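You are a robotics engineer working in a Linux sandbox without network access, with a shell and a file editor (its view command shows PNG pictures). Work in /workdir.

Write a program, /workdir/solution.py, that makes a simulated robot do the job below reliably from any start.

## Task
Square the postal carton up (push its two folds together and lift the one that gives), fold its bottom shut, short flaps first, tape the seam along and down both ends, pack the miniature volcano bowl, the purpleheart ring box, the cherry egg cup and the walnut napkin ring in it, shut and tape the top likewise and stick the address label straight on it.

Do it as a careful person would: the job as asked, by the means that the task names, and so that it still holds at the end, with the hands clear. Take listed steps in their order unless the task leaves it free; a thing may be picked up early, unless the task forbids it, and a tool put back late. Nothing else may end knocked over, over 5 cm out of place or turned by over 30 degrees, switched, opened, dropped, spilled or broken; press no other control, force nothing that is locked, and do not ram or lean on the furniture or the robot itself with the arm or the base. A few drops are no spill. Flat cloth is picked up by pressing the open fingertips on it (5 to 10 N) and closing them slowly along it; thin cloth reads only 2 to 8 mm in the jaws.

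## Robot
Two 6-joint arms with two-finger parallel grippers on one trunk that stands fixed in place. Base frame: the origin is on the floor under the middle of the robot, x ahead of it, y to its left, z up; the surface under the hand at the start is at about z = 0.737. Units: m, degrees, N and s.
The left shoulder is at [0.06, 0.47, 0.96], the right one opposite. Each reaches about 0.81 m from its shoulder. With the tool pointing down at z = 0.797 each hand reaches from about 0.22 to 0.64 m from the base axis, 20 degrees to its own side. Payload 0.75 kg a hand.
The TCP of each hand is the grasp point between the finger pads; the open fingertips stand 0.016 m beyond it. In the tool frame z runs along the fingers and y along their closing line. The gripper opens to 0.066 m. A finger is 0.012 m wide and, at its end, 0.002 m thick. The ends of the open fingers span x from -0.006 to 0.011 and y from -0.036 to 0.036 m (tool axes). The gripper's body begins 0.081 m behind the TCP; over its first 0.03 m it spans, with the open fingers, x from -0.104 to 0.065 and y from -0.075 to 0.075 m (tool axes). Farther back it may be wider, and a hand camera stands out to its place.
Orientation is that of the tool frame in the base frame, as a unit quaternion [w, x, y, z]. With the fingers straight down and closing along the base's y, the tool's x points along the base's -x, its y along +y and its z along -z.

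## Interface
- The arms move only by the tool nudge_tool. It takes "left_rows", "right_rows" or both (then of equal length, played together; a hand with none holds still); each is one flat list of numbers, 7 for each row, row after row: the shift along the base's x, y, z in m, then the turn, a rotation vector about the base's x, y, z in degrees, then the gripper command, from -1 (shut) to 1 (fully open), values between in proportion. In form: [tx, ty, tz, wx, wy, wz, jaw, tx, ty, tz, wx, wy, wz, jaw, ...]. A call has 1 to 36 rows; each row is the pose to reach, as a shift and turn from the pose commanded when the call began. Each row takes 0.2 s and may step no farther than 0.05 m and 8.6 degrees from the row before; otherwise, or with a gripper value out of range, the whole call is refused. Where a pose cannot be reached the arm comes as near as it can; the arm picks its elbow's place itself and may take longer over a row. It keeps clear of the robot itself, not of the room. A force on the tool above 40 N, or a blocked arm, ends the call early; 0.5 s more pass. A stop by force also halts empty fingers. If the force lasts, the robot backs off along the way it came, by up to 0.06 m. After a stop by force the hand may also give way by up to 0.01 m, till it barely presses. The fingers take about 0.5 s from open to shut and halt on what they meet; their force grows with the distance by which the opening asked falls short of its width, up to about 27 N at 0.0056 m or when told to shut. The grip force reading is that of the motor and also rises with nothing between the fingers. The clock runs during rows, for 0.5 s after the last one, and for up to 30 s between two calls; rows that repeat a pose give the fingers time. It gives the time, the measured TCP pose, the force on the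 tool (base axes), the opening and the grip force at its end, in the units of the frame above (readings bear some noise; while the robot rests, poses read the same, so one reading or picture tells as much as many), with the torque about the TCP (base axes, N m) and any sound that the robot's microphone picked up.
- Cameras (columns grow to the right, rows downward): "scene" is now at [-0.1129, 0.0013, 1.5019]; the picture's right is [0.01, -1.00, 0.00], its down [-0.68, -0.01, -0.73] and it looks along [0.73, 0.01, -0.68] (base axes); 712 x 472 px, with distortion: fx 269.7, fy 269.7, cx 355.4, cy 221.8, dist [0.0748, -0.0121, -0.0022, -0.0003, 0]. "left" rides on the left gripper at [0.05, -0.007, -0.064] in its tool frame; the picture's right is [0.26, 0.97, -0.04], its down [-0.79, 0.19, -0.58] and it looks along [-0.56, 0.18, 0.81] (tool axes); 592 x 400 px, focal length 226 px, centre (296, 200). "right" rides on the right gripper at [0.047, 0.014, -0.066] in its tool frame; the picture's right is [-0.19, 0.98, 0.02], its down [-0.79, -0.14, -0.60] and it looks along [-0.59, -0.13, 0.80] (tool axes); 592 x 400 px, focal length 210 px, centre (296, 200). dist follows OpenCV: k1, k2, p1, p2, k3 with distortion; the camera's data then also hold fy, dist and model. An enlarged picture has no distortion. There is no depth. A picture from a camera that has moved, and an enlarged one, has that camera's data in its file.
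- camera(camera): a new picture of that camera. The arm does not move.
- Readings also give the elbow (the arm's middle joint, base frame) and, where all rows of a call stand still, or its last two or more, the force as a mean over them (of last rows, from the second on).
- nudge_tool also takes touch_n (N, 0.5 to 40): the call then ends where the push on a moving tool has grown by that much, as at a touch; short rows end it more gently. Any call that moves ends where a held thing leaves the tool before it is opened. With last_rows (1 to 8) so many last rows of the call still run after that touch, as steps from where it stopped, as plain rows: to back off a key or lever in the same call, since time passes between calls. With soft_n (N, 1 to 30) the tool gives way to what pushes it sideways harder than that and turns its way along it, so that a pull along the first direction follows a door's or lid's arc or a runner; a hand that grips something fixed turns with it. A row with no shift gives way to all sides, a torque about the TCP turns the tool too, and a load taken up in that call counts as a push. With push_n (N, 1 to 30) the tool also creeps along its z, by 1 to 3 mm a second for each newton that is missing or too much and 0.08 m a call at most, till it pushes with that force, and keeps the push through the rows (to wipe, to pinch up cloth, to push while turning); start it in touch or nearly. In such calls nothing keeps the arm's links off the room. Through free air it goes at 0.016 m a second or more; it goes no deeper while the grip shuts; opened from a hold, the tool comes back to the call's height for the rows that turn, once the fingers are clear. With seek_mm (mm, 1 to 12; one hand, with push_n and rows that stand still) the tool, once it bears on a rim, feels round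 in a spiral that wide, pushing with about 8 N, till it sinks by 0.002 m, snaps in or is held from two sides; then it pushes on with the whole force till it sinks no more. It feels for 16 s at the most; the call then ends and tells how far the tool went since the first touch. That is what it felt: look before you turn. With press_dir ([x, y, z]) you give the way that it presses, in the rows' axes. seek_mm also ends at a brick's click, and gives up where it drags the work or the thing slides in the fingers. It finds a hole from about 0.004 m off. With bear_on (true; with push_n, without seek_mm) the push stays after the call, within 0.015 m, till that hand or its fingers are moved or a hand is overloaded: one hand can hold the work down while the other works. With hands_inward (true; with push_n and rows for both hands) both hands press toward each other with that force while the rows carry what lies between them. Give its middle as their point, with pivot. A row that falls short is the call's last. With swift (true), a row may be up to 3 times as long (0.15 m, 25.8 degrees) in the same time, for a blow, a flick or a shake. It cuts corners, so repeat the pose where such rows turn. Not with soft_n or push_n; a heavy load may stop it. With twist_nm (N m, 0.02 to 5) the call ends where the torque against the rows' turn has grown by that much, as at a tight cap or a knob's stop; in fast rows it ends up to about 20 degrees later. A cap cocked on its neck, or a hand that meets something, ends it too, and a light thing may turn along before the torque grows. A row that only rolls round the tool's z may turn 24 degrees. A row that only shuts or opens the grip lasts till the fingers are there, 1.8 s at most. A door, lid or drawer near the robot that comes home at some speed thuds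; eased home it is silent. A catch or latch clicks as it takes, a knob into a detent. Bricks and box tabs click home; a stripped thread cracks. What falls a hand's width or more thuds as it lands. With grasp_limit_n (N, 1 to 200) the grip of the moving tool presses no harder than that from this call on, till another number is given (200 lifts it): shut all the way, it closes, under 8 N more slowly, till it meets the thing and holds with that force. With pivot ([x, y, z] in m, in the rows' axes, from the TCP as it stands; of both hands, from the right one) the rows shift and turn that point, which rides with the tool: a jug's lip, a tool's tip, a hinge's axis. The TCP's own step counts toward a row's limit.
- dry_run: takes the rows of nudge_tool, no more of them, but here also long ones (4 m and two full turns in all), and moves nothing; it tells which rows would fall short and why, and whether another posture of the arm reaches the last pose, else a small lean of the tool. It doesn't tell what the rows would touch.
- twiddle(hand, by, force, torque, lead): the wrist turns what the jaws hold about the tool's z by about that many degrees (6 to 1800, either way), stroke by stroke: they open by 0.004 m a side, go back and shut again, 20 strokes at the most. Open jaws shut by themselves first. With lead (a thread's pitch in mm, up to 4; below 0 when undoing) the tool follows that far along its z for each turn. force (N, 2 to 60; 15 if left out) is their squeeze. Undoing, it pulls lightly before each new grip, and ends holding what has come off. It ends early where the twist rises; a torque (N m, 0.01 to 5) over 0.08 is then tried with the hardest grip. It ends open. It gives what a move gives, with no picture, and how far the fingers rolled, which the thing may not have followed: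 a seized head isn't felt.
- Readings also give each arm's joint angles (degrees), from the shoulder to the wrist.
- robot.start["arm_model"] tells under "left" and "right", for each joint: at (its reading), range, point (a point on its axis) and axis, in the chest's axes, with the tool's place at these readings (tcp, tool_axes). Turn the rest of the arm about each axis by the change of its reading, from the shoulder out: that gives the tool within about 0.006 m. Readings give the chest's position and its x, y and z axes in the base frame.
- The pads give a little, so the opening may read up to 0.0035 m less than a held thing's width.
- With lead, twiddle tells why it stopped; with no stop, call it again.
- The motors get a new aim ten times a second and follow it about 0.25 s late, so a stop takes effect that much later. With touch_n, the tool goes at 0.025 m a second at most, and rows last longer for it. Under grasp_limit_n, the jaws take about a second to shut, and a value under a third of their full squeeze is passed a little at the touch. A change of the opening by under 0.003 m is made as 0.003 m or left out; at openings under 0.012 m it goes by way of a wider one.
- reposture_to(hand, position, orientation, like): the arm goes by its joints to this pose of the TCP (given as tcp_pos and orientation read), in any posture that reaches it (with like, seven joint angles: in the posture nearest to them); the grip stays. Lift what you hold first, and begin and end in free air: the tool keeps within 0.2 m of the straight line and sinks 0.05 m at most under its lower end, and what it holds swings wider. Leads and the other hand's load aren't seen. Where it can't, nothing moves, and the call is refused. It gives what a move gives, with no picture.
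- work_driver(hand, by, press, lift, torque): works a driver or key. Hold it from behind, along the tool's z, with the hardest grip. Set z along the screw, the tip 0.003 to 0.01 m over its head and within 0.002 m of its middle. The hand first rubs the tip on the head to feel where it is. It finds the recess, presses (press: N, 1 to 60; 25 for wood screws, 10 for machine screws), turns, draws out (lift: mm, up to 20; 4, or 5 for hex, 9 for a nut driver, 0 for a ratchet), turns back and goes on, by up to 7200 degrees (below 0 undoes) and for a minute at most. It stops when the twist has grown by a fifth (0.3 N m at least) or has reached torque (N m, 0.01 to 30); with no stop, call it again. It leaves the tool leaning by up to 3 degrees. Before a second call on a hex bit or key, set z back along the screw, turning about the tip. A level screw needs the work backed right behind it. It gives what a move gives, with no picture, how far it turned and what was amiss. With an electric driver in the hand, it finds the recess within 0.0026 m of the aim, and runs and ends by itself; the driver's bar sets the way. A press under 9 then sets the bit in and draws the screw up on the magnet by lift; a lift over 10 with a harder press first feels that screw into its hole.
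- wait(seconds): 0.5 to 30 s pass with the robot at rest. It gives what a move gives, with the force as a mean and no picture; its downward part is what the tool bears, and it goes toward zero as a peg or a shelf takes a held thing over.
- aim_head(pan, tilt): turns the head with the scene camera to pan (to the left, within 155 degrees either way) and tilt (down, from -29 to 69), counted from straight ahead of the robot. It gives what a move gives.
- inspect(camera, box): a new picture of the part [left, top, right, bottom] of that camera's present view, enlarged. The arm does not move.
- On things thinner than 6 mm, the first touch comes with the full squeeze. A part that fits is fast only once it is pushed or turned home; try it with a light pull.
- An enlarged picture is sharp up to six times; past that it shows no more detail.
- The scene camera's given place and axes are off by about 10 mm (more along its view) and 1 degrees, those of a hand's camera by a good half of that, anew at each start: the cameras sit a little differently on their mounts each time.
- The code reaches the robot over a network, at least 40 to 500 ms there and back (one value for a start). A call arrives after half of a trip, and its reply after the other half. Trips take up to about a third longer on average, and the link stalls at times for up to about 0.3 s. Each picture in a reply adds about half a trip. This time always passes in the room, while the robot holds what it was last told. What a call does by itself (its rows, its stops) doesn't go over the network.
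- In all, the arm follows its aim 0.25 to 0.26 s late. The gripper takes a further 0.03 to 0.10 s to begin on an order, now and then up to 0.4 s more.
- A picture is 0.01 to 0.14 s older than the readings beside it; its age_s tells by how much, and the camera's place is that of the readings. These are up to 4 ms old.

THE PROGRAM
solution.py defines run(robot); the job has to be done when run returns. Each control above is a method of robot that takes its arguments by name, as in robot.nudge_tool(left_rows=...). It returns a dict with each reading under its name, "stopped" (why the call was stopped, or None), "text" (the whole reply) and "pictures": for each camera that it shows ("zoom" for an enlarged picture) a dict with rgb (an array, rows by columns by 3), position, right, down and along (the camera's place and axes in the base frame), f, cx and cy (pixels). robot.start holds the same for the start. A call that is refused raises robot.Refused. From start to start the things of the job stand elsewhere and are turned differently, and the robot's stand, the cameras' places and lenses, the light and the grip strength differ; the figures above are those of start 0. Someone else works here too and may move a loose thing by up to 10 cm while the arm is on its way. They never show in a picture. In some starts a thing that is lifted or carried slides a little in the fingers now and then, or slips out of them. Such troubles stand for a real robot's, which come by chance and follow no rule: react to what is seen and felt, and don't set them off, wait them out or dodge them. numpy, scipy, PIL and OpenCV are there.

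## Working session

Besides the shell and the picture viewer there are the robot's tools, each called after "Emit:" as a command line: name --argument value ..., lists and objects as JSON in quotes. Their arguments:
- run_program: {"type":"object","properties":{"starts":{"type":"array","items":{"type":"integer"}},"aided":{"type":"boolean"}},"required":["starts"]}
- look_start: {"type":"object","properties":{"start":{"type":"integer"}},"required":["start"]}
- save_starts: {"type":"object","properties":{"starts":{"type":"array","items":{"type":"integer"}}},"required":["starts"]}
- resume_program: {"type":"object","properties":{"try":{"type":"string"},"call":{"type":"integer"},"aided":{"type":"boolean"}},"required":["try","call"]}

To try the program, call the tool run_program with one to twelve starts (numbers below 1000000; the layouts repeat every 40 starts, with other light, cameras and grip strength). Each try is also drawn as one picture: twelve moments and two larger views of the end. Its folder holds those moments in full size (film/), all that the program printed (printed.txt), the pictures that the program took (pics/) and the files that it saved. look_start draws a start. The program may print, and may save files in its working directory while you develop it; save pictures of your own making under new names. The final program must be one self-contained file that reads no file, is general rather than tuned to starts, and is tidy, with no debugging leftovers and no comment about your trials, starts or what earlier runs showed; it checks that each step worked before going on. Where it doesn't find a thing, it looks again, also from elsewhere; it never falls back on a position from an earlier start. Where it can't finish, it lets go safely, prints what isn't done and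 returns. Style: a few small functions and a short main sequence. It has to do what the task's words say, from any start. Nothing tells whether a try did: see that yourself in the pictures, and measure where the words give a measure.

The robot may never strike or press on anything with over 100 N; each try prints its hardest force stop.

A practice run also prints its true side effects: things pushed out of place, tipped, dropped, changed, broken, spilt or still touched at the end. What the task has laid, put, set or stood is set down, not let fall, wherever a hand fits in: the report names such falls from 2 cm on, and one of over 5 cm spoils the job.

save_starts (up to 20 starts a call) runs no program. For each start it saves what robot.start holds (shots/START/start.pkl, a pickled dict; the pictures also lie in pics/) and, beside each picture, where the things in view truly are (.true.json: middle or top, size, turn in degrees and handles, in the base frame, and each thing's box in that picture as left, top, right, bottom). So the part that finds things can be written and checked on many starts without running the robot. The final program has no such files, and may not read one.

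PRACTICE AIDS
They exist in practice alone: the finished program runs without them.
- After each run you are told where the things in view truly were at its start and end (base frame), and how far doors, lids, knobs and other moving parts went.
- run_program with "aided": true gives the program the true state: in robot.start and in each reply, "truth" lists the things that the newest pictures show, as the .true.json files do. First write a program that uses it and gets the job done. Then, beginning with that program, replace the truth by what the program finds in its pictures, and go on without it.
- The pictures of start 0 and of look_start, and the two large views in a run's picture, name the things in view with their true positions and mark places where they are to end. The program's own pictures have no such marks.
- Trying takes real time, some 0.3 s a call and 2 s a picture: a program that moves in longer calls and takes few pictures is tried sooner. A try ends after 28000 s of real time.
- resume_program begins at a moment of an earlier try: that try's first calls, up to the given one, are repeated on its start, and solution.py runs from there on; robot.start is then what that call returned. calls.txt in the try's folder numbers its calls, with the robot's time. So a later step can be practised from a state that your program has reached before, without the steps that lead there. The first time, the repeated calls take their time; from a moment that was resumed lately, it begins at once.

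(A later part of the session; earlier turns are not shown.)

```bash
cd /workdir; for d in runs/052_*; do echo == $d; grep -v -e feel -e '  T ' $d/log.txt | cut -c1-110 | paste -sd'|' | sed 's/trial/\ntrial/g'; done
```

```text
== runs/052_start10
missing []|
trial 25 4|h 0|F 9 6 lw 2.0 tilt 1|F 12 8 lw 2.0 tilt 1|F 15 13 lw 5.0 tilt 0|F 19 15 lw 5.1 tilt 0|
trial 25 1.5|h 0|F 9 4 lw 2.0 tilt 1|F 12 8 lw 2.0 tilt 1|F 15 12 lw 2.7 tilt 1|F 19 15 lw 5.4 tilt 0|
trial 25 6.5|h 5|F 9 2 lw 2.0 tilt 0|F 12 -0 lw 2.0 tilt 0|F 15 -0 lw 2.0 tilt 0|F 19 1 lw 2.0 tilt 0|F 23 1 lw 2.0 tilt 1|
trial 35 2.5|h 2|F 9 2 lw 2.0 tilt 0|F 12 2 lw 2.0 tilt 1|F 15 1 lw 2.0 tilt 0|F 19 1 lw 2.0 tilt 0|F 23 0 lw 2.0 tilt 0|
trial 25 4|h 5|F 9 2 lw 2.0 tilt 0|F 12 2 lw 2.0 tilt 0|F 15 1 lw 2.0 tilt 0|F 19 1 lw 2.0 tilt 1|F 23 1 lw 2.0 tilt 0|
trial 0 2|08)|    ~~~~~~~^^^^^^^^^^^^^^^^^^^|  File "solution.py", line 180, in swing|    raise Failed(f"a place is out of the {arm.side} arm's reach")|<run_path>.Failed: a place is out of the left arm's reach|
== runs/052_start14
missing []|
trial 25 4|h 4|F 9 0 lw 2.0 tilt 0|F 12 1 lw 2.0 tilt 0|F 15 1 lw 2.0 tilt 1|F 19 0 lw 2.0 tilt 1|F 23 -0 lw 2.0 tilt 1|
trial 25 1.5|h 1|F 9 5 lw 2.0 tilt 2|F 12 8 lw 2.0 tilt 2|F 15 11 lw 3.9 tilt 1|F 19 15 lw 5.8 tilt 0|
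trial 25 6.5|h 7|F 9 1 lw 2.0 tilt 0|F 12 0 lw 2.0 tilt 0|F 15 1 lw 2.0 tilt 0|F 19 0 lw 2.0 tilt 0|F 23 0 lw 2.0 tilt 0|
trial 35 2.5|h 3|F 9 0 lw 2.0 tilt 0|F 12 1 lw 2.0 tilt 1|F 15 1 lw 2.0 tilt 1|F 19 1 lw 2.0 tilt 1|F 23 0 lw 2.0 tilt 1|
trial 25 4|h 3|F 9 6 lw 2.0 tilt 2|F 12 9 lw 2.5 tilt 2|F 15 11 lw 5.5 tilt 1|
trial 0 2|h 1|F 9 6 lw 2.0 tilt 2|F 12 10 lw 2.0 tilt 2|F 15 11 lw 2.0 tilt 2|F 19 17 lw 8.0 tilt 0
== runs/052_start23
missing []|
trial 25 4|h 5|F 9 -0 lw 2.0 tilt 0|F 12 -1 lw 2.0 tilt 0|F 15 1 lw 2.0 tilt 0|F 19 0 lw 2.0 tilt 0|F 23 1 lw 2.0 tilt 0|
trial 25 1.5|h 2|F 9 0 lw 2.0 tilt 0|F 12 1 lw 2.0 tilt 0|F 15 -0 lw 2.0 tilt 0|F 19 1 lw 2.0 tilt 0|F 23 0 lw 2.0 tilt 0|
trial 25 6.5|h 5|F 9 1 lw 2.0 tilt 0|F 12 -0 lw 2.0 tilt 0|F 15 1 lw 2.0 tilt 0|F 19 1 lw 2.0 tilt 0|F 23 -0 lw 2.0 tilt 0|
trial 35 2.5|  ! 76 ['stopped in row 3 (left hand): the force on the tool passed its limit at 41 N (the readings are from a|h 0|F 9 0 lw 2.0 tilt 0|F 12 1 lw 2.0 tilt 0|F 15 1 lw 2.0 tilt 0|F 19 1 lw 2.0 tilt 0|F 23 0 lw 2.0 tilt 0|
trial 25 4|  ! 89 ['stopped in row 2 (left hand): the force on the tool passed its limit at 44 N (the readings are from a|h 4|F 9 -0 lw 2.0 tilt 0|F 12 -0 lw 2.0 tilt 0|F 15 0 lw 2.0 tilt 0|F 19 -1 lw 2.0 tilt 0|F 23 -1 lw 2.0 tilt 0|
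trial 0 2|  ! 112 ['stopped in row 2 (left hand): the force on the tool passed its limit at 48 N (the readings are from |h 2|F 9 12 lw 2.0 tilt 2|F 12 15 lw 2.0 tilt 1|F 15 17 lw 2.0 tilt 2|F 19 22 lw 2.0 tilt 2|F 23 20 lw 2.0 tilt 2
```

```bash
cd /workdir/dev; ls; cat core.py; cat plan.py
```

```text
all.sh
core.py
core_old.py
dev0.py
e1.py
e2.py
e3.py
e4.py
e5.py
fl.py
gun0.py
ident.py
last.sh
layouts.py
long0.py
mk.sh
mk4.sh
mock.py
mont.py
motion0.py
off.py
plan.py
rc.py
res.py
st.py
steps.py
tools.py
true.py
from collections import namedtuple
from itertools import product, takewhile

import cv2
import numpy as np
from numpy.linalg import norm
from scipy.spatial.transform import Rotation as Rot

X, Y, Z = np.eye(3)
SIDE = {"left": 1.0, "right": -1.0}


class Failed(Exception):
    """A step of the job could not be done."""


def unit(v):
    v = np.asarray(v, float)
    return v / norm(v)


def turn(axis, degrees):
    return Rot.from_rotvec(unit(axis) * np.radians(degrees)).as_matrix()


def rotvec(R):
    return np.degrees(Rot.from_matrix(R).as_rotvec())


def tool_axes(along, camera_side):
    """Tool orientation with the fingers along one vector and the camera toward the other."""
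    z = unit(along)
    x = unit(camera_side - z * (z @ camera_side))
    return np.column_stack([x, np.cross(z, x), z])


DOWN = tool_axes(-Z, -X)
UPPER, FORE, HAND, KINK = 0.306, 0.300, 0.200, 11.3


def joints(side, p, R, near=None):
    """Joint angles that put the TCP at this pose, or None if it is out of reach."""
    w = p - HAND * R[:, 2] - np.array([0.06, 0.47 * SIDE[side], 0.96])
    r, d = np.hypot(w[0], w[1]), norm(w)
    if d > UPPER + FORE - 1e-3:
        return None
    yaw = np.degrees(np.arctan2(w[1], w[0]))
    bend = np.degrees(np.arccos((d * d - UPPER ** 2 - FORE ** 2) / (2 * UPPER * FORE)))
    lean = np.degrees(np.arctan2(r, w[2]) - np.arccos((d * d + UPPER ** 2 - FORE ** 2) / (2 * UPPER * d)))
    F = turn(Z, yaw) @ turn(Y, lean + bend - 90)
    M = F.T @ R @ np.array([[0, 0, -1], [0, 1, 0], [1, 0, 0.]])
    a, b, c = Rot.from_matrix(M).as_euler("XYX", degrees=True)
    s = -SIDE[side]
    both = [np.array([s * yaw, lean - KINK, 0, bend + KINK, s * a, b, s * c])
            for a, b, c in ((a, b, c), (a % 360 - 180, -b, c % 360 - 180))]
    return both[0] if near is None else min(both, key=lambda q: np.abs(q - near).sum())


def tool_pose(side, q):
    """Pose of the TCP at these joint angles."""
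    s = -SIDE[side]
    upper = turn(Z, s * q[0]) @ turn(Y, q[1] + KINK)
    fore = upper @ turn(Y, q[3] - KINK - 90)
    R = fore @ Rot.from_euler("XYX", [s * q[4], q[5], s * q[6]], degrees=True).as_matrix() @ np.array([[0, 0, 1], [0, 1, 0], [-1, 0, 0.]])
    return np.array([0.06, 0.47 * SIDE[side], 0.96]) + UPPER * upper[:, 2] + FORE * fore[:, 0] + HAND * R[:, 2], R


LOW = np.array([-175, -104, -999, 2, -175, -105, -175.])
HIGH = np.array([175, 70, 999, 178, 175, 126, 175.])
STIFFNESS = np.array([72, 210, 1, 210, 65, 100, 7.])
SAG = np.array([0, 2.2, 0, 2.0, 4.0, 2.0, 0])
FRICTION = np.array([0.25, 0.03, 0, 0.38, 0.2, 0.1, 0.35])
LOAD_FRICTION = np.array([0, 1.15, 0, 0.3, 0.5, 0.3, 0])
OPEN, SHUT, NO_PUSH = 1.0, -1.0, np.zeros(3)
Pose = namedtuple("Pose", "p R jaw push", defaults=(None, None, None, NO_PUSH))


def tip_at(point, R, jaw=None, push=NO_PUSH):
    """The pose that puts the fingertips at a point, pushing with a force."""
    return Pose(point - 0.016 * R[:, 2], R, jaw, push)


def margin(q):
    """Degrees left to the nearest joint limit."""
    return -99.0 if q is None else float(min((q - LOW).min(), (HIGH - q).min()))


def blend(R0, R1, t):
    return Rot.from_rotvec(np.radians(rotvec(R1 @ R0.T)) * t).as_matrix() @ R0


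def strides(a, b, step, swing):
    """How many rows it takes from one pose to another."""
    return max(1, int(np.ceil(max(norm(b.p - a.p) / step, norm(rotvec(b.R @ a.R.T)) / swing, norm(b.push - a.push) / 3))))


def between(a, b, count):
    return [Pose(a.p + (b.p - a.p) * t, blend(a.R, b.R, t), b.jaw, a.push + (b.push - a.push) * t)
            for t in np.arange(1, count + 1) / count]


class Arm:
    """One arm: its readings, the pose wanted of it, and the pose commanded to get there."""

    def __init__(self, side, reading):
        self.side, self.trim = side, np.zeros((2, 7))
        self.read(reading)
        self.rest(OPEN)

    def read(self, reply):
        s = self.side
        if s + "_tcp_pos" in reply:
            self.p = np.array(reply[s + "_tcp_pos"], float)
            self.R = Rot.from_quat(np.roll(reply[s + "_orientation"], -1)).as_matrix()
            self.tip = self.p + 0.016 * self.R[:, 2]
            self.force = np.array(reply[s + "_contact_force"], float)
            self.gap = reply[s + "_finger_gap"]
            self.q = np.array(reply[s + "_joint angles"], float)

    def command(self, pose):
        """The pose to command next so that the soft, sticky joints come to rest at the wanted one."""
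        q = joints(self.side, pose.p, pose.R, self.last)
        if q is None:
            return pose
        moved = [tool_pose(self.side, q + 0.01 * e) for e in np.eye(7)]
        tip, mass = (np.degrees([p - pose.p + d * (R - pose.R)[:, 2] for p, R in moved]) / 0.01 for d in (0.016, -0.11))
        strain = np.degrees(tip @ pose.push / STIFFNESS)
        self.way, self.last = np.clip(self.way + (q + 0.2 * strain - self.last) / 0.15, -1, 1), q + 0.2 * strain
        q = q + strain + SAG * mass[:, 2] + (FRICTION + LOAD_FRICTION * np.abs(mass[:, 2])) * self.way
        return Pose(*tool_pose(self.side, np.clip(q + (self.trim * self.shares()).sum(0), LOW + 0.3, HIGH - 0.3)), pose.jaw)

    def shares(self):
        return np.array([1 + self.way, 1 - self.way]) / 2

    def rest(self, jaw):
        """Aim at the pose that the arm is in."""
        self.goal, self.way, self.last = Pose(self.p, self.R, jaw), np.zeros(7), joints(self.side, self.p, self.R, self.q)
        self.last = self.q if self.last is None else self.last
        self.sent = self.command(self.goal)

    def learn(self):
        """After a move in free air, what is missing corrects later moves, mostly those the same way."""
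        wanted, got = (joints(self.side, a.p, a.R, self.q) for a in (self.goal, self))
        if wanted is not None and got is not None and abs(got[5]) > 12:
            self.trim = np.clip(self.trim + np.clip(wanted - got, -1, 1) * (0.25 + 0.5 * self.shares()), -2.5, 2.5)


class Rig:
    """The robot with its two arms."""

    def __init__(self, robot):
        self.robot = robot
        self.left, self.right = Arm("left", robot.start), Arm("right", robot.start)

    def call(self, name, **arguments):
        reply = getattr(self.robot, name)(**arguments)
        self.left.read(reply)
        self.right.read(reply)
        return reply

    def move(self, left=None, right=None, step=0.03, swing=7.0, hold=0, free=False, **options):
        """Straight lines through poses, both hands in step; False if it was cut short."""
        plan = {arm: w if isinstance(w, list) else [w] for arm, w in ((self.left, left), (self.right, right)) if w}
        rows = {arm: [arm.goal] for arm in plan}
        for i in range(max(map(len, plan.values()))):
            aim = {arm: Pose(*(old if new is None else new for new, old in zip(w[min(i, len(w) - 1)], rows[arm][-1])))
                   for arm, w in plan.items()}
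            count = max(strides(rows[arm][-1], aim[arm], step, swing) for arm in plan)
            for arm in plan:
                rows[arm] += between(rows[arm][-1], aim[arm], count)
        return self.play({arm: r[1:] + r[-1:] * hold for arm, r in rows.items()}, free, options)

    def swing(self, left=None, right=None, wrist=1, step=0.04):
        """Through free air joint by joint, ending with the wrist bent down (1) or up (-1)."""
        ends, count = {}, 1
        for arm, pose in ((self.left, left), (self.right, right)):
            if pose:
                q = joints(arm.side, pose.p, pose.R, 999.0 * wrist * np.eye(7)[5])
                if margin(q) < 0:
                    raise Failed(f"a place is out of the {arm.side} arm's reach")
                ends[arm] = q, arm.goal.jaw if pose.jaw is None else pose.jaw
                path = [Pose(*tool_pose(arm.side, a)) for a in np.linspace(arm.q, q, 9)]
                count = max(count, *(strides(a, b, step / 8, 7.5 / 8) for a, b in zip(path, path[1:])))
        return self.play({arm: [Pose(*tool_pose(arm.side, a), jaw) for a in np.linspace(arm.q, q, count + 1)[1:]]
                          for arm, (q, jaw) in ends.items()}, True, {})

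    def play(self, poses, free, options):
        rows = {arm: [(arm.goal, arm.sent)] for arm in poses}
        commands = {arm: [arm.command(pose) for pose in poses[arm]] for arm in poses}
        for i in range(len(next(iter(poses.values())))):
            count = max(strides(rows[arm][-1][1], commands[arm][i], 0.049, 8.4) for arm in poses)
            for arm in poses:
                rows[arm] += [(poses[arm][i], c) for c in between(rows[arm][-1][1], commands[arm][i], count)]
        rows = {arm: r[1:] for arm, r in rows.items()}
        while all(rows.values()):
            count = min(len(list(takewhile(lambda row: norm(rotvec(row[1].R @ arm.sent.R.T)) < 140, r[:36])))
                        for arm, r in rows.items())
            reply = self.call("nudge_tool", **options, **{
                arm.side + "_rows": [float(v) for _, c in r[:count] for v in (*(c.p - arm.sent.p), *rotvec(c.R @ arm.sent.R.T), c.jaw)]
                for arm, r in rows.items()})
            for arm, r in rows.items():
                arm.goal, arm.sent = r[count - 1]
                rows[arm] = r[count:]
            if reply["stopped"] or "out of reach" in reply["text"]:
                for arm in rows:
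                    self.stay(arm)
                return False
        for arm in rows if free else ():
            arm.learn()
        return True

    def stay(self, arm):
        """After a move that was cut short, aim at the pose that the arm has got to."""
        arm.rest(arm.goal.jaw)
        c = arm.sent
        try:
            self.call("reposture_to", hand=arm.side, position=c.p.tolist(), like=arm.q.tolist(),
                      orientation=np.roll(Rot.from_matrix(c.R).as_quat(), 1).tolist())
        except self.robot.Refused as e:
            print('  !! refused', e)
            arm.sent = arm.goal


Solid = namedtuple("Solid", "centre along half round top")
PLATFORM = Solid(np.zeros(3), X, (0.165, 0.7), 0.0, 0.835)
FINGER = np.array([(x * s, y, z, r) for s in (1, -1) for x, y, z, r in (
    (4, 1, 14, 2), (7, 4, 0, 4.5), (9, 7, -15, 7.5), (11, 12, -35, 12), (13, 12, -58, 13))]) / 1000
BODY = np.array([(0, y, z, 18) for y in range(-60, 61, 30) for z in (-89, -118)] + [
    (0, 0, -150, 35), (0, 0, -195, 38), (-42, 0, -125, 18), (-88, 0, -120, 26), (52, 0, -78, 12)]) / 1000


def heading(degrees):
    return turn(Z, degrees) @ X


def axes(along):
    """Level axes: along, to its left, and up."""
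    return np.column_stack([along, np.cross(Z, along), Z])


def balls(pose):
    """The hand as a set of balls: their centres and radii."""
    finger = FINGER + [0, (pose.jaw + 1) * 0.0165, 0, 0]
    both = np.vstack([finger, finger * [1, -1, 1, 1], BODY])
    return pose.p + both[:, :3] @ pose.R.T, both[:, 3]


def distance(points, solid):
    """How far points are from an upright block with rounded corners."""
    d = np.abs((points - solid.centre) @ axes(solid.along))[..., :2] - solid.half
    side = norm(np.maximum(d, 0), axis=-1) + np.minimum(d.max(-1), 0) - solid.round
    over = points[..., 2] - solid.top
    return np.hypot(np.maximum(side, 0), np.maximum(over, 0)) + np.minimum(np.maximum(side, over), 0)


def clearance(pose, solids):
    centres, radii = balls(pose)
    return min((distance(centres, solid) - radii).min() for solid in [PLATFORM, *solids])


def ease(arm, poses, solids=()):
    """Above 0 if the arm reaches these poses and touches nothing; 1 with room to spare."""
    worst = 1.0
    for pose in poses:
        q = joints(arm.side, pose.p, pose.R)
        if margin(q) < 0:
            return -9.0
        worst = min(worst, margin(q) / 10, (q[5] - 15) / 12, (165 - abs(q[4])) / 15, clearance(pose, solids) / 0.015)
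    return worst


def shifted(pose, by):
    return pose._replace(p=pose.p + by)


def moved(pose, R, about, to):
    """A pose that rides on a thing which turns about a point and takes that point to another."""
    return pose._replace(p=to + R @ (pose.p - about), R=R @ pose.R, push=R @ pose.push)


def finger_at(point, R, side, push=NO_PUSH, gap=0.066):
    """The pose that puts the tip of one open finger, that toward a side, at a point."""
    return tip_at(point - gap / 2 * R[:, 1] * np.sign(R[:, 1] @ side), R, gap / 0.033 - 1, push)


def gap(a, b):
    """The level gap from the outline of one block to another block."""
    edge = np.linspace(-1, 1, 13)
    outline = np.array([(*p, 0) for t in edge for s in (-1, 1) for p in ((t, s), (s, t))]) * [*a.half, 0]
    return distance(a.centre + outline @ axes(a.along).T, b._replace(top=9)).min() - a.round
```

```bash
cd /workdir/dev; cat steps.py; cat true.py; cat e4.py; cat mk.sh mk4.sh all.sh
```

```text
LONG, SHORT, WALL, FLAP, BOARD = 0.21, 0.15, 0.101, 0.075, 0.004
BENCH, SEAM = np.array([0.40, -0.125, 0]), -20
Tube = namedtuple("Tube", "fold yaw angle")


def both(g, pairs, **options):
    return g.move(*map(list, zip(*pairs)), **options)


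def bearing(v):
    return np.degrees(np.arctan2(v[1], v[0]))


def slope(u, degrees):
    """The direction that rises from a level one by so many degrees."""
    return np.cos(np.radians(degrees)) * u + np.sin(np.radians(degrees)) * Z


def grips(item):
    """Poses in which the open fingers stand on either side of an item, each with its lean."""
    yaws = range(0, 360, 15) if item.half[0] == 0 else (-15, 0, 15, 165, 180, 195)
    point = item.centre + max(0.007, (item.top - item.centre[2]) * 0.35) * Z
    return [(tip_at(point, turn(Z, bearing(item.along) + yaw) @ turn(Y, lean) @ DOWN, OPEN), abs(lean))
            for yaw in yaws for lean in range(-45, 46, 15)]


def above(pose, height=0.08):
    return shifted(pose, height * Z)._replace(push=NO_PUSH)


def pick(g, arm, grip):
    g.swing(**{arm.side: above(grip)})
    g.move(**{arm.side: above(grip, 0.04)}, free=True)
    g.move(**{arm.side: [grip, grip._replace(jaw=SHUT)]}, step=0.012, hold=3, grasp_limit_n=15)
    held = arm.gap > 0.025
    g.move(**{arm.side: above(grip)._replace(jaw=SHUT if held else OPEN)}, step=0.015)
    return held and arm.gap > 0.025


def put(g, arm, pose):
    g.move(**{arm.side: above(pose, 0.025)._replace(jaw=SHUT)}, step=0.02, free=True)
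    g.move(**{arm.side: [pose._replace(jaw=SHUT), pose]}, step=0.008, hold=3, grasp_limit_n=200)
    g.move(**{arm.side: above(pose)}, step=0.015)


def set_aside(g, item, spots, solids):
    """With the left hand, take an item to the nearest good one of these spots on the table."""
    def score(pose):
        return min(ease(g.left, [pose, above(pose)], solids), 0.7)
    grip, _ = max(grips(item), key=lambda c: score(c[0]) - c[1] / 150)
    place = max((moved(grip, turn(Z, yaw), item.centre, spot) for spot in spots for yaw in range(-90, 91, 30)),
                key=lambda pose: score(pose) - norm(pose.p - grip.p) - norm(pose.R - grip.R) / 30)
    print('aside', item.centre, place.p, score(grip), score(place))
    if pick(g, g.left, grip):
        g.swing(above(place)._replace(jaw=SHUT))
        put(g, g.left, place)


def footprint(tube):
    u = heading(tube.yaw)
    return Solid(tube.fold + (LONG + SHORT) / 2 * u, u, ((LONG + SHORT) / 2, WALL / 2 + FLAP), 0.0, tube.fold[2] + 0.013)


def slide_way(tube, to, count=6):
    """The flat carton on its way to another place; it shifts early and turns late."""
    a, b = footprint(tube), footprint(to)
    yaws = [(t, tube.yaw + t * t * (to.yaw - tube.yaw)) for t in np.linspace(0, 1, count)]
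    return [Tube(a.centre + t * (2 - t) * (b.centre - a.centre) - a.half[0] * heading(yaw), yaw, tube.angle) for t, yaw in yaws]


def on_top(tube, left, force=0.0, up=0.0):
    """Fingertips on top of the flat carton, toward its two folds."""
    u = heading(tube.yaw)
    return (tip_at(tube.fold + 0.04 * u + (0.013 + up) * Z, tool_axes(left, -Z), -0.4, -force * Z),
            tip_at(tube.fold + 0.24 * u + (0.014 + up) * Z, tool_axes(-Z, heading(-150)), -0.4, -force * Z))


def slide(g, tube, to):
    """Press on the flat carton with both hands and slide it to another place."""
    way = slide_way(tube, to, 9)
    left = max((slope(heading(yaw), -pitch) for pitch in (75, 60, 45) for yaw in (-100, -85, -30, -15)),
               key=lambda left: ease(g.left, [on_top(t, left)[0] for t in way]))
    g.swing(*on_top(tube, left, up=0.08))
    both(g, [on_top(tube, left, up=0.02)], free=True)
    both(g, [on_top(t, left, 4) for t in way], step=0.008)
    both(g, [on_top(to, left), on_top(to, left, up=0.08)])


def on_folds(tube, force=0.0, out=0.0, up=0.0, down=0.0):
    """The corner of one left finger in the left fold, the flanks of the right fingers on the right fold.

    The table sets that corner to the crease's height. Past square, the left fold rises."""
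    u, v, _ = axes(heading(tube.yaw)).T
    foot = tube.fold + LONG * u + up * Z
    left, right = foot + LONG * slope(-u, max(tube.angle - 90, 0)), foot + SHORT * slope(u, min(tube.angle, 90))
    way, t = unit(right - left), np.interp(tube.angle, (20, 70), (0, 1))
    R = turn(Z, 40 * max(0, 1 - 1.5 * t)) @ turn(v, -16 - 28 * t * t) @ turn(u, -26 * (1 - t * t)) @ tool_axes(-Z, -u)
    return (finger_at(left - (0.008 + out) * u + (0.002 + 0.003 * t) * Z, R, v, (0.3 + 0.7 * t) * force * way - down * Z),
            tip_at(right + (0.008 + 0.002 * t + out) * u - (0.004 + 0.008 * t) * Z, turn(v, 12 * t) @ tool_axes(-Z, u), 0.3, -force * way))


def feel_table(g, arm):
    """Lower a hand bit by bit until it bears on something."""
    before = arm.force[2]
    for _ in range(8):
        g.move(**{arm.side: shifted(arm.goal, -0.0025 * Z)})
        print('   feel', arm.side, fmt([(arm.p[2] - arm.goal.p[2]) * 1000]), fmt(arm.force))
        if arm.force[2] > max(before, 0) + 6:
            break


def square_up(g, tube):
    """Push the folds together, lift the one that gives, and go so far that the walls spring back to square."""
    def at(angle, *arguments, **more):
        return [shifted(pose, lift * Z) for pose, lift in zip(on_folds(tube._replace(angle=angle), *arguments, **more), lifts)]
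    g.swing(*on_folds(tube, out=0.008, up=0.08))
    both(g, [on_folds(tube, out=0.008, up=0.02)], free=True)
    both(g, [on_folds(tube, out=0.008, up=0.004)], step=0.008)
    feel_table(g, g.left), feel_table(g, g.right)
    left, right = on_folds(tube, out=0.008)
    lifts = g.left.goal.p[2] - left.p[2], g.right.p[2] + 0.003 - right.p[2]
    print('lifts', lifts); errs(g)
    both(g, [at(tube.angle, out=0.008), at(tube.angle, 10)], step=0.008)
    both(g, [at(angle, force, down=1) for angle, force in ((8, 14), (10, 27), (18, 20), (30, 11)) if angle > tube.angle], step=0.008)
    errs(g); look(g)
    both(g, [at(angle, force, down=1) for angle, force in ((42, 7), (55, 5), (70, 4), (80, 4), (90, 4)) if angle > tube.angle], step=0.01, swing=5)
    errs(g); look(g)
    both(g, [at(angle, 4) for angle in (102, 114, 126, 138, 150)], step=0.01, swing=5)
    g.call("wait", seconds=12)
    errs(g); look(g)
    both(g, [at(angle, 3) for angle in (138, 126, 114, 102)] + [at(90), at(88, out=0.02)], step=0.012)


def squaring_place(g, tube, fixed, items):
    """The place for squaring that the hands reach well and that asks for the least moving about."""
    def score(to):
        hands = [on_folds(to, out=0.008), on_folds(to._replace(angle=90), out=0.02), on_folds(to._replace(angle=140))]
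        room = min(ease(arm, poses, fixed) for arm, poses in zip((g.left, g.right), zip(*hands)))
        if room < 0:
            return room - 9
        gaps = [min(gap(footprint(t), solid) for solid in [PLATFORM, *fixed]) for t in slide_way(tube, to)]
        return (min(room, 0.6) + 50 * min(0, min(gaps) - min(gaps[0], 0.015)) - 0.15 * sum(hinders(item, tube, to) for item in items)
                - 0.1 * (to is not tube) - norm(to.fold - tube.fold) - abs(to.yaw - tube.yaw) / 500 - abs(to.yaw + 80) / 300)
    return max([tube] + [Tube(np.array([x - 0.18 * heading(yaw)[0], y, tube.fold[2]]), yaw, tube.angle)
                         for x in np.arange(0.38, 0.47, 0.02) for y in np.arange(-0.08, 0.13, 0.02) for yaw in range(-100, -49, 10)
                         if x - 0.18 * heading(yaw)[0] > 0.3], key=score)


def hinders(item, tube, to):
    """Whether an item stands in the way of sliding the carton to a place and squaring it there."""
    hands = [on_folds(to._replace(angle=angle), out=out)[0] for angle, out in ((2, 0.008), (90, 0.025))]
    return (min(clearance(pose, [item]) for pose in hands) < 0.005
            or to is not tube and min(gap(item, footprint(t)) for t in slide_way(tube, to)[1:]) < 0.008)


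def bench_place(table, fixed):
    """Where the carton stands for folding, taping and packing."""
    places = [Solid(BENCH + [x, y, table], heading(SEAM), (LONG / 2 + BOARD, SHORT / 2 + BOARD), 0.0, table + WALL + FLAP)
              for x in (0, -0.01, -0.02) for y in np.arange(-0.04, 0.05, 0.01)]
    return max(places, key=lambda place: 2 * min(0.035, *(gap(place, solid) for solid in fixed)) - norm((place.centre - BENCH)[:2]))


def on_walls(centre, M, half, leans, force=0.0, out=0.0, cameras=(1, 1)):
    """Open fingers on two opposite walls; M holds the squeeze's way, the fingers' line and what is across both."""
    return [tip_at(centre - s * (half + out) * M[:, 0], turn(M[:, 1], s * lean) @ tool_axes(s * M[:, 0], camera * M[:, 2]), OPEN, s * force * M[:, 0])
            for s, lean, camera in zip((1, -1), leans, cameras)]


def stand_up(g, centre, yaw, to):
    """Take the lying carton by its upper near flap and stand it with that end up, its centre at a point."""
    u, v, _ = axes(heading(yaw)).T
    point = centre - (WALL / 2 + 0.025) * v + (SHORT + BOARD) / 2 * Z
    grip, near = tip_at(point, tool_axes(v, u), SHUT), tip_at(point - 0.065 * v, tool_axes(slope(v, -25), u), OPEN)
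    way = [moved(grip, turn(Z, t * t * (SEAM - 180 - yaw)) @ turn(u, -90 * min(1, 1.5 * t)), centre, centre + t * (to - centre))
           for t in np.linspace(0, 1, 10)]
    rise = np.interp(range(10), (0, 2), (0.03, 0.1)) + np.linspace(0, centre[2] - to[2], 10)
    g.swing(right=above(near, 0.07))
    g.move(right=near, free=True)
    g.move(right=[grip._replace(jaw=OPEN), grip], step=0.015, hold=3)
    errs(g); look(g)
    g.move(right=list(map(above, way, rise)), step=0.02, free=True)
    errs(g); look(g)
    g.move(right=[way[-1], way[-1]._replace(jaw=0)], step=0.01, hold=2)
    g.move(right=above(g.right.goal))
ITEMS=('miniature volcano bowl','purpleheart ring box','cherry egg cup','walnut napkin ring')
def solids_of(truth,T):
    out={}
    for n,t in truth.items():
        if 'size' not in t or 'centre' not in t or 'postal' in n or n in('duster',): continue
        c=V(*t['centre'][:2],T); a=heading(t.get('yaw',0)); top=t['foot_top_z'][1]; M=axes(a); s=t['size']
        if 'gun' in n:
            out['handle']=Solid(c+M@V(-.089,-.017,0),a,(.064,.011),0,T+.044); out['roll']=Solid(c+M@V(.038,.009,0),a,(0,0),.053,top); out['roller']=Solid(c+M@V(.12,-.04,0),a,(.02,.01),.012,top)
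        elif any(k in n for k in('ring','cup')): out[n]=Solid(c,a,(0,0),s[0]/2,top)
        elif 'bowl' in n: out[n]=Solid(c,a,((s[0]-s[1])/2,0),s[1]/2,top)
        else: out[n]=Solid(c,a,(s[0]/2,s[1]/2 if 'leaflet' not in n else .03),0,top)
    return out
def split(g):
    S=solids_of(g.truth,g.T); return [s for n,s in S.items() if n not in ITEMS],{n:S[n] for n in ITEMS}
def survey(g):
    g.call('aim_head', pan=-10, tilt=52)
    g.swing(Pose(V(.5,.25,1.0),DOWN),Pose(V(.5,-.5,1.0),DOWN))
    g.swing(Pose(V(.3,.3,1.0),DOWN),Pose(V(.3,-.62,1.0),DOWN))
    g.swing(Pose(V(.4,.1,1.0),DOWN),Pose(V(.4,-.3,1.0),DOWN))
    g.T=g.truth['postal carton']['foot_top_z'][0]
    print('missing',[k for k in (*ITEMS,'tape gun','label feeder','address label','screw rack') if k not in g.truth])
    pickle.dump(g.truth,open('truth.pkl','wb'))
def errs(g): print('     ',[(fmt((a.p-a.goal.p)*1000))+' F '+fmt(a.force) for a in (g.left,g.right)])
def look(g,keys=('postal','left wall')): snap(g,V(.42,-.15,.85),.19,keys)
def mock(g): return type(g.robot).__name__=='Mock'
def see_tube(g,expect=None):
    look(g)
    if mock(g) and expect: return expect
    t=g.truth['postal carton']; w=max((g.truth[k] for k in('left wall','right wall','back wall') if k in g.truth),key=lambda w:w['n'],default=dict(now=2,name=''))
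    r=Tube(V(*t['centre'][:2],g.T)-.105*heading(t['yaw']),t['yaw'],180-w['now'] if 'back' in w['name'] else w['now'])
    assert not expect or r.angle>expect.angle-15,r
    return r
def run(robot):
    try: main(Rig(robot))
    except Exception: print(traceback.format_exc()[-200:])
def stage_a(g):
    g.verbose=False; survey(g); fixed,items=split(g); tube=see_tube(g)
    to=squaring_place(g,tube,fixed,items.values()); g.bench=bench=bench_place(g.T,fixed); print('place',tube,to,bench.centre)
    bad=lambda i: hinders(i,tube,to) or gap(i,bench)<.03
    for n,item in items.items():
        if bad(item):
            others=fixed+[s for k,s in items.items() if k!=n]
            spots=[p for p in (V(x,y,g.T) for x in np.arange(.3,.51,.02) for y in np.arange(0,.31,.02)) if min(distance(p,s._replace(top=9)) for s in others+[footprint(tube)])>.045 and not bad(item._replace(centre=p,round=.035))]
            set_aside(g,item,spots,others+[footprint(tube)]); g.swing(Pose(V(.3,.3,1.0),DOWN),Pose(V(.4,-.3,.95),DOWN)); zoom(g,V(.4,.12,.75),.12); items[n]=split(g)[1][n]
    if to is not tube: slide(g,tube,to); tube=see_tube(g,to)
    square_up(g,tube)
    t=see_tube(g,to._replace(angle=88)); u=heading(t.yaw); g.move(above(g.left.goal,.2),above(g.right.goal,.1)); g.swing(Pose(V(.3,.3,1.0),DOWN)); stand_up(g,t.fold+LONG/2*u+SHORT/2*slope(u,t.angle)+BOARD*Z,t.yaw,bench.centre+(FLAP+WALL/2)*Z); look(g)
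def main(g): stage_a(g)
#!/bin/bash
cd /workdir/dev; cat "$@" > ../solution.py; python3 -m py_compile ../solution.py
#!/bin/bash
# usage: mk4.sh file starts...
cd /workdir/dev; ./mk.sh core.py plan.py dev0.py true.py steps.py $1; shift
for s in "$@"; do echo == $s; python3 mock.py $s | grep -v done | head -${N:-4}; grep -E "${G:-place|aside}|Error|Failed" /tmp/log.txt | sed -e 's/array//g' -e 's/Tube//g' -e 's/, angle=2[.0]*//g'; done
#!/bin/bash
# usage: all.sh [width] [count per start] [grep for log] [first index]
cd /workdir; r=$(ls runs | sort -V | tail -1 | cut -d_ -f1); fs=""
for d in $(ls -d runs/${r}_* | sort -V); do echo "== $d"; grep -E "${3:-.}" $d/log.txt | sed -e 's/array//g' -e 's/Tube//g' -e 's/postal carton//' -e 's/(the readings.*//' | cut -c1-200; tail -4 $d/printed.txt | cut -c1-200; fs="$fs $(ls $d/pics/*zoom.png | sort -V | tail -${4:-${2:-4}} | head -${2:-4})"; done
dev/mont.py ${5:-${2:-4}} ${1:-300} $fs
```

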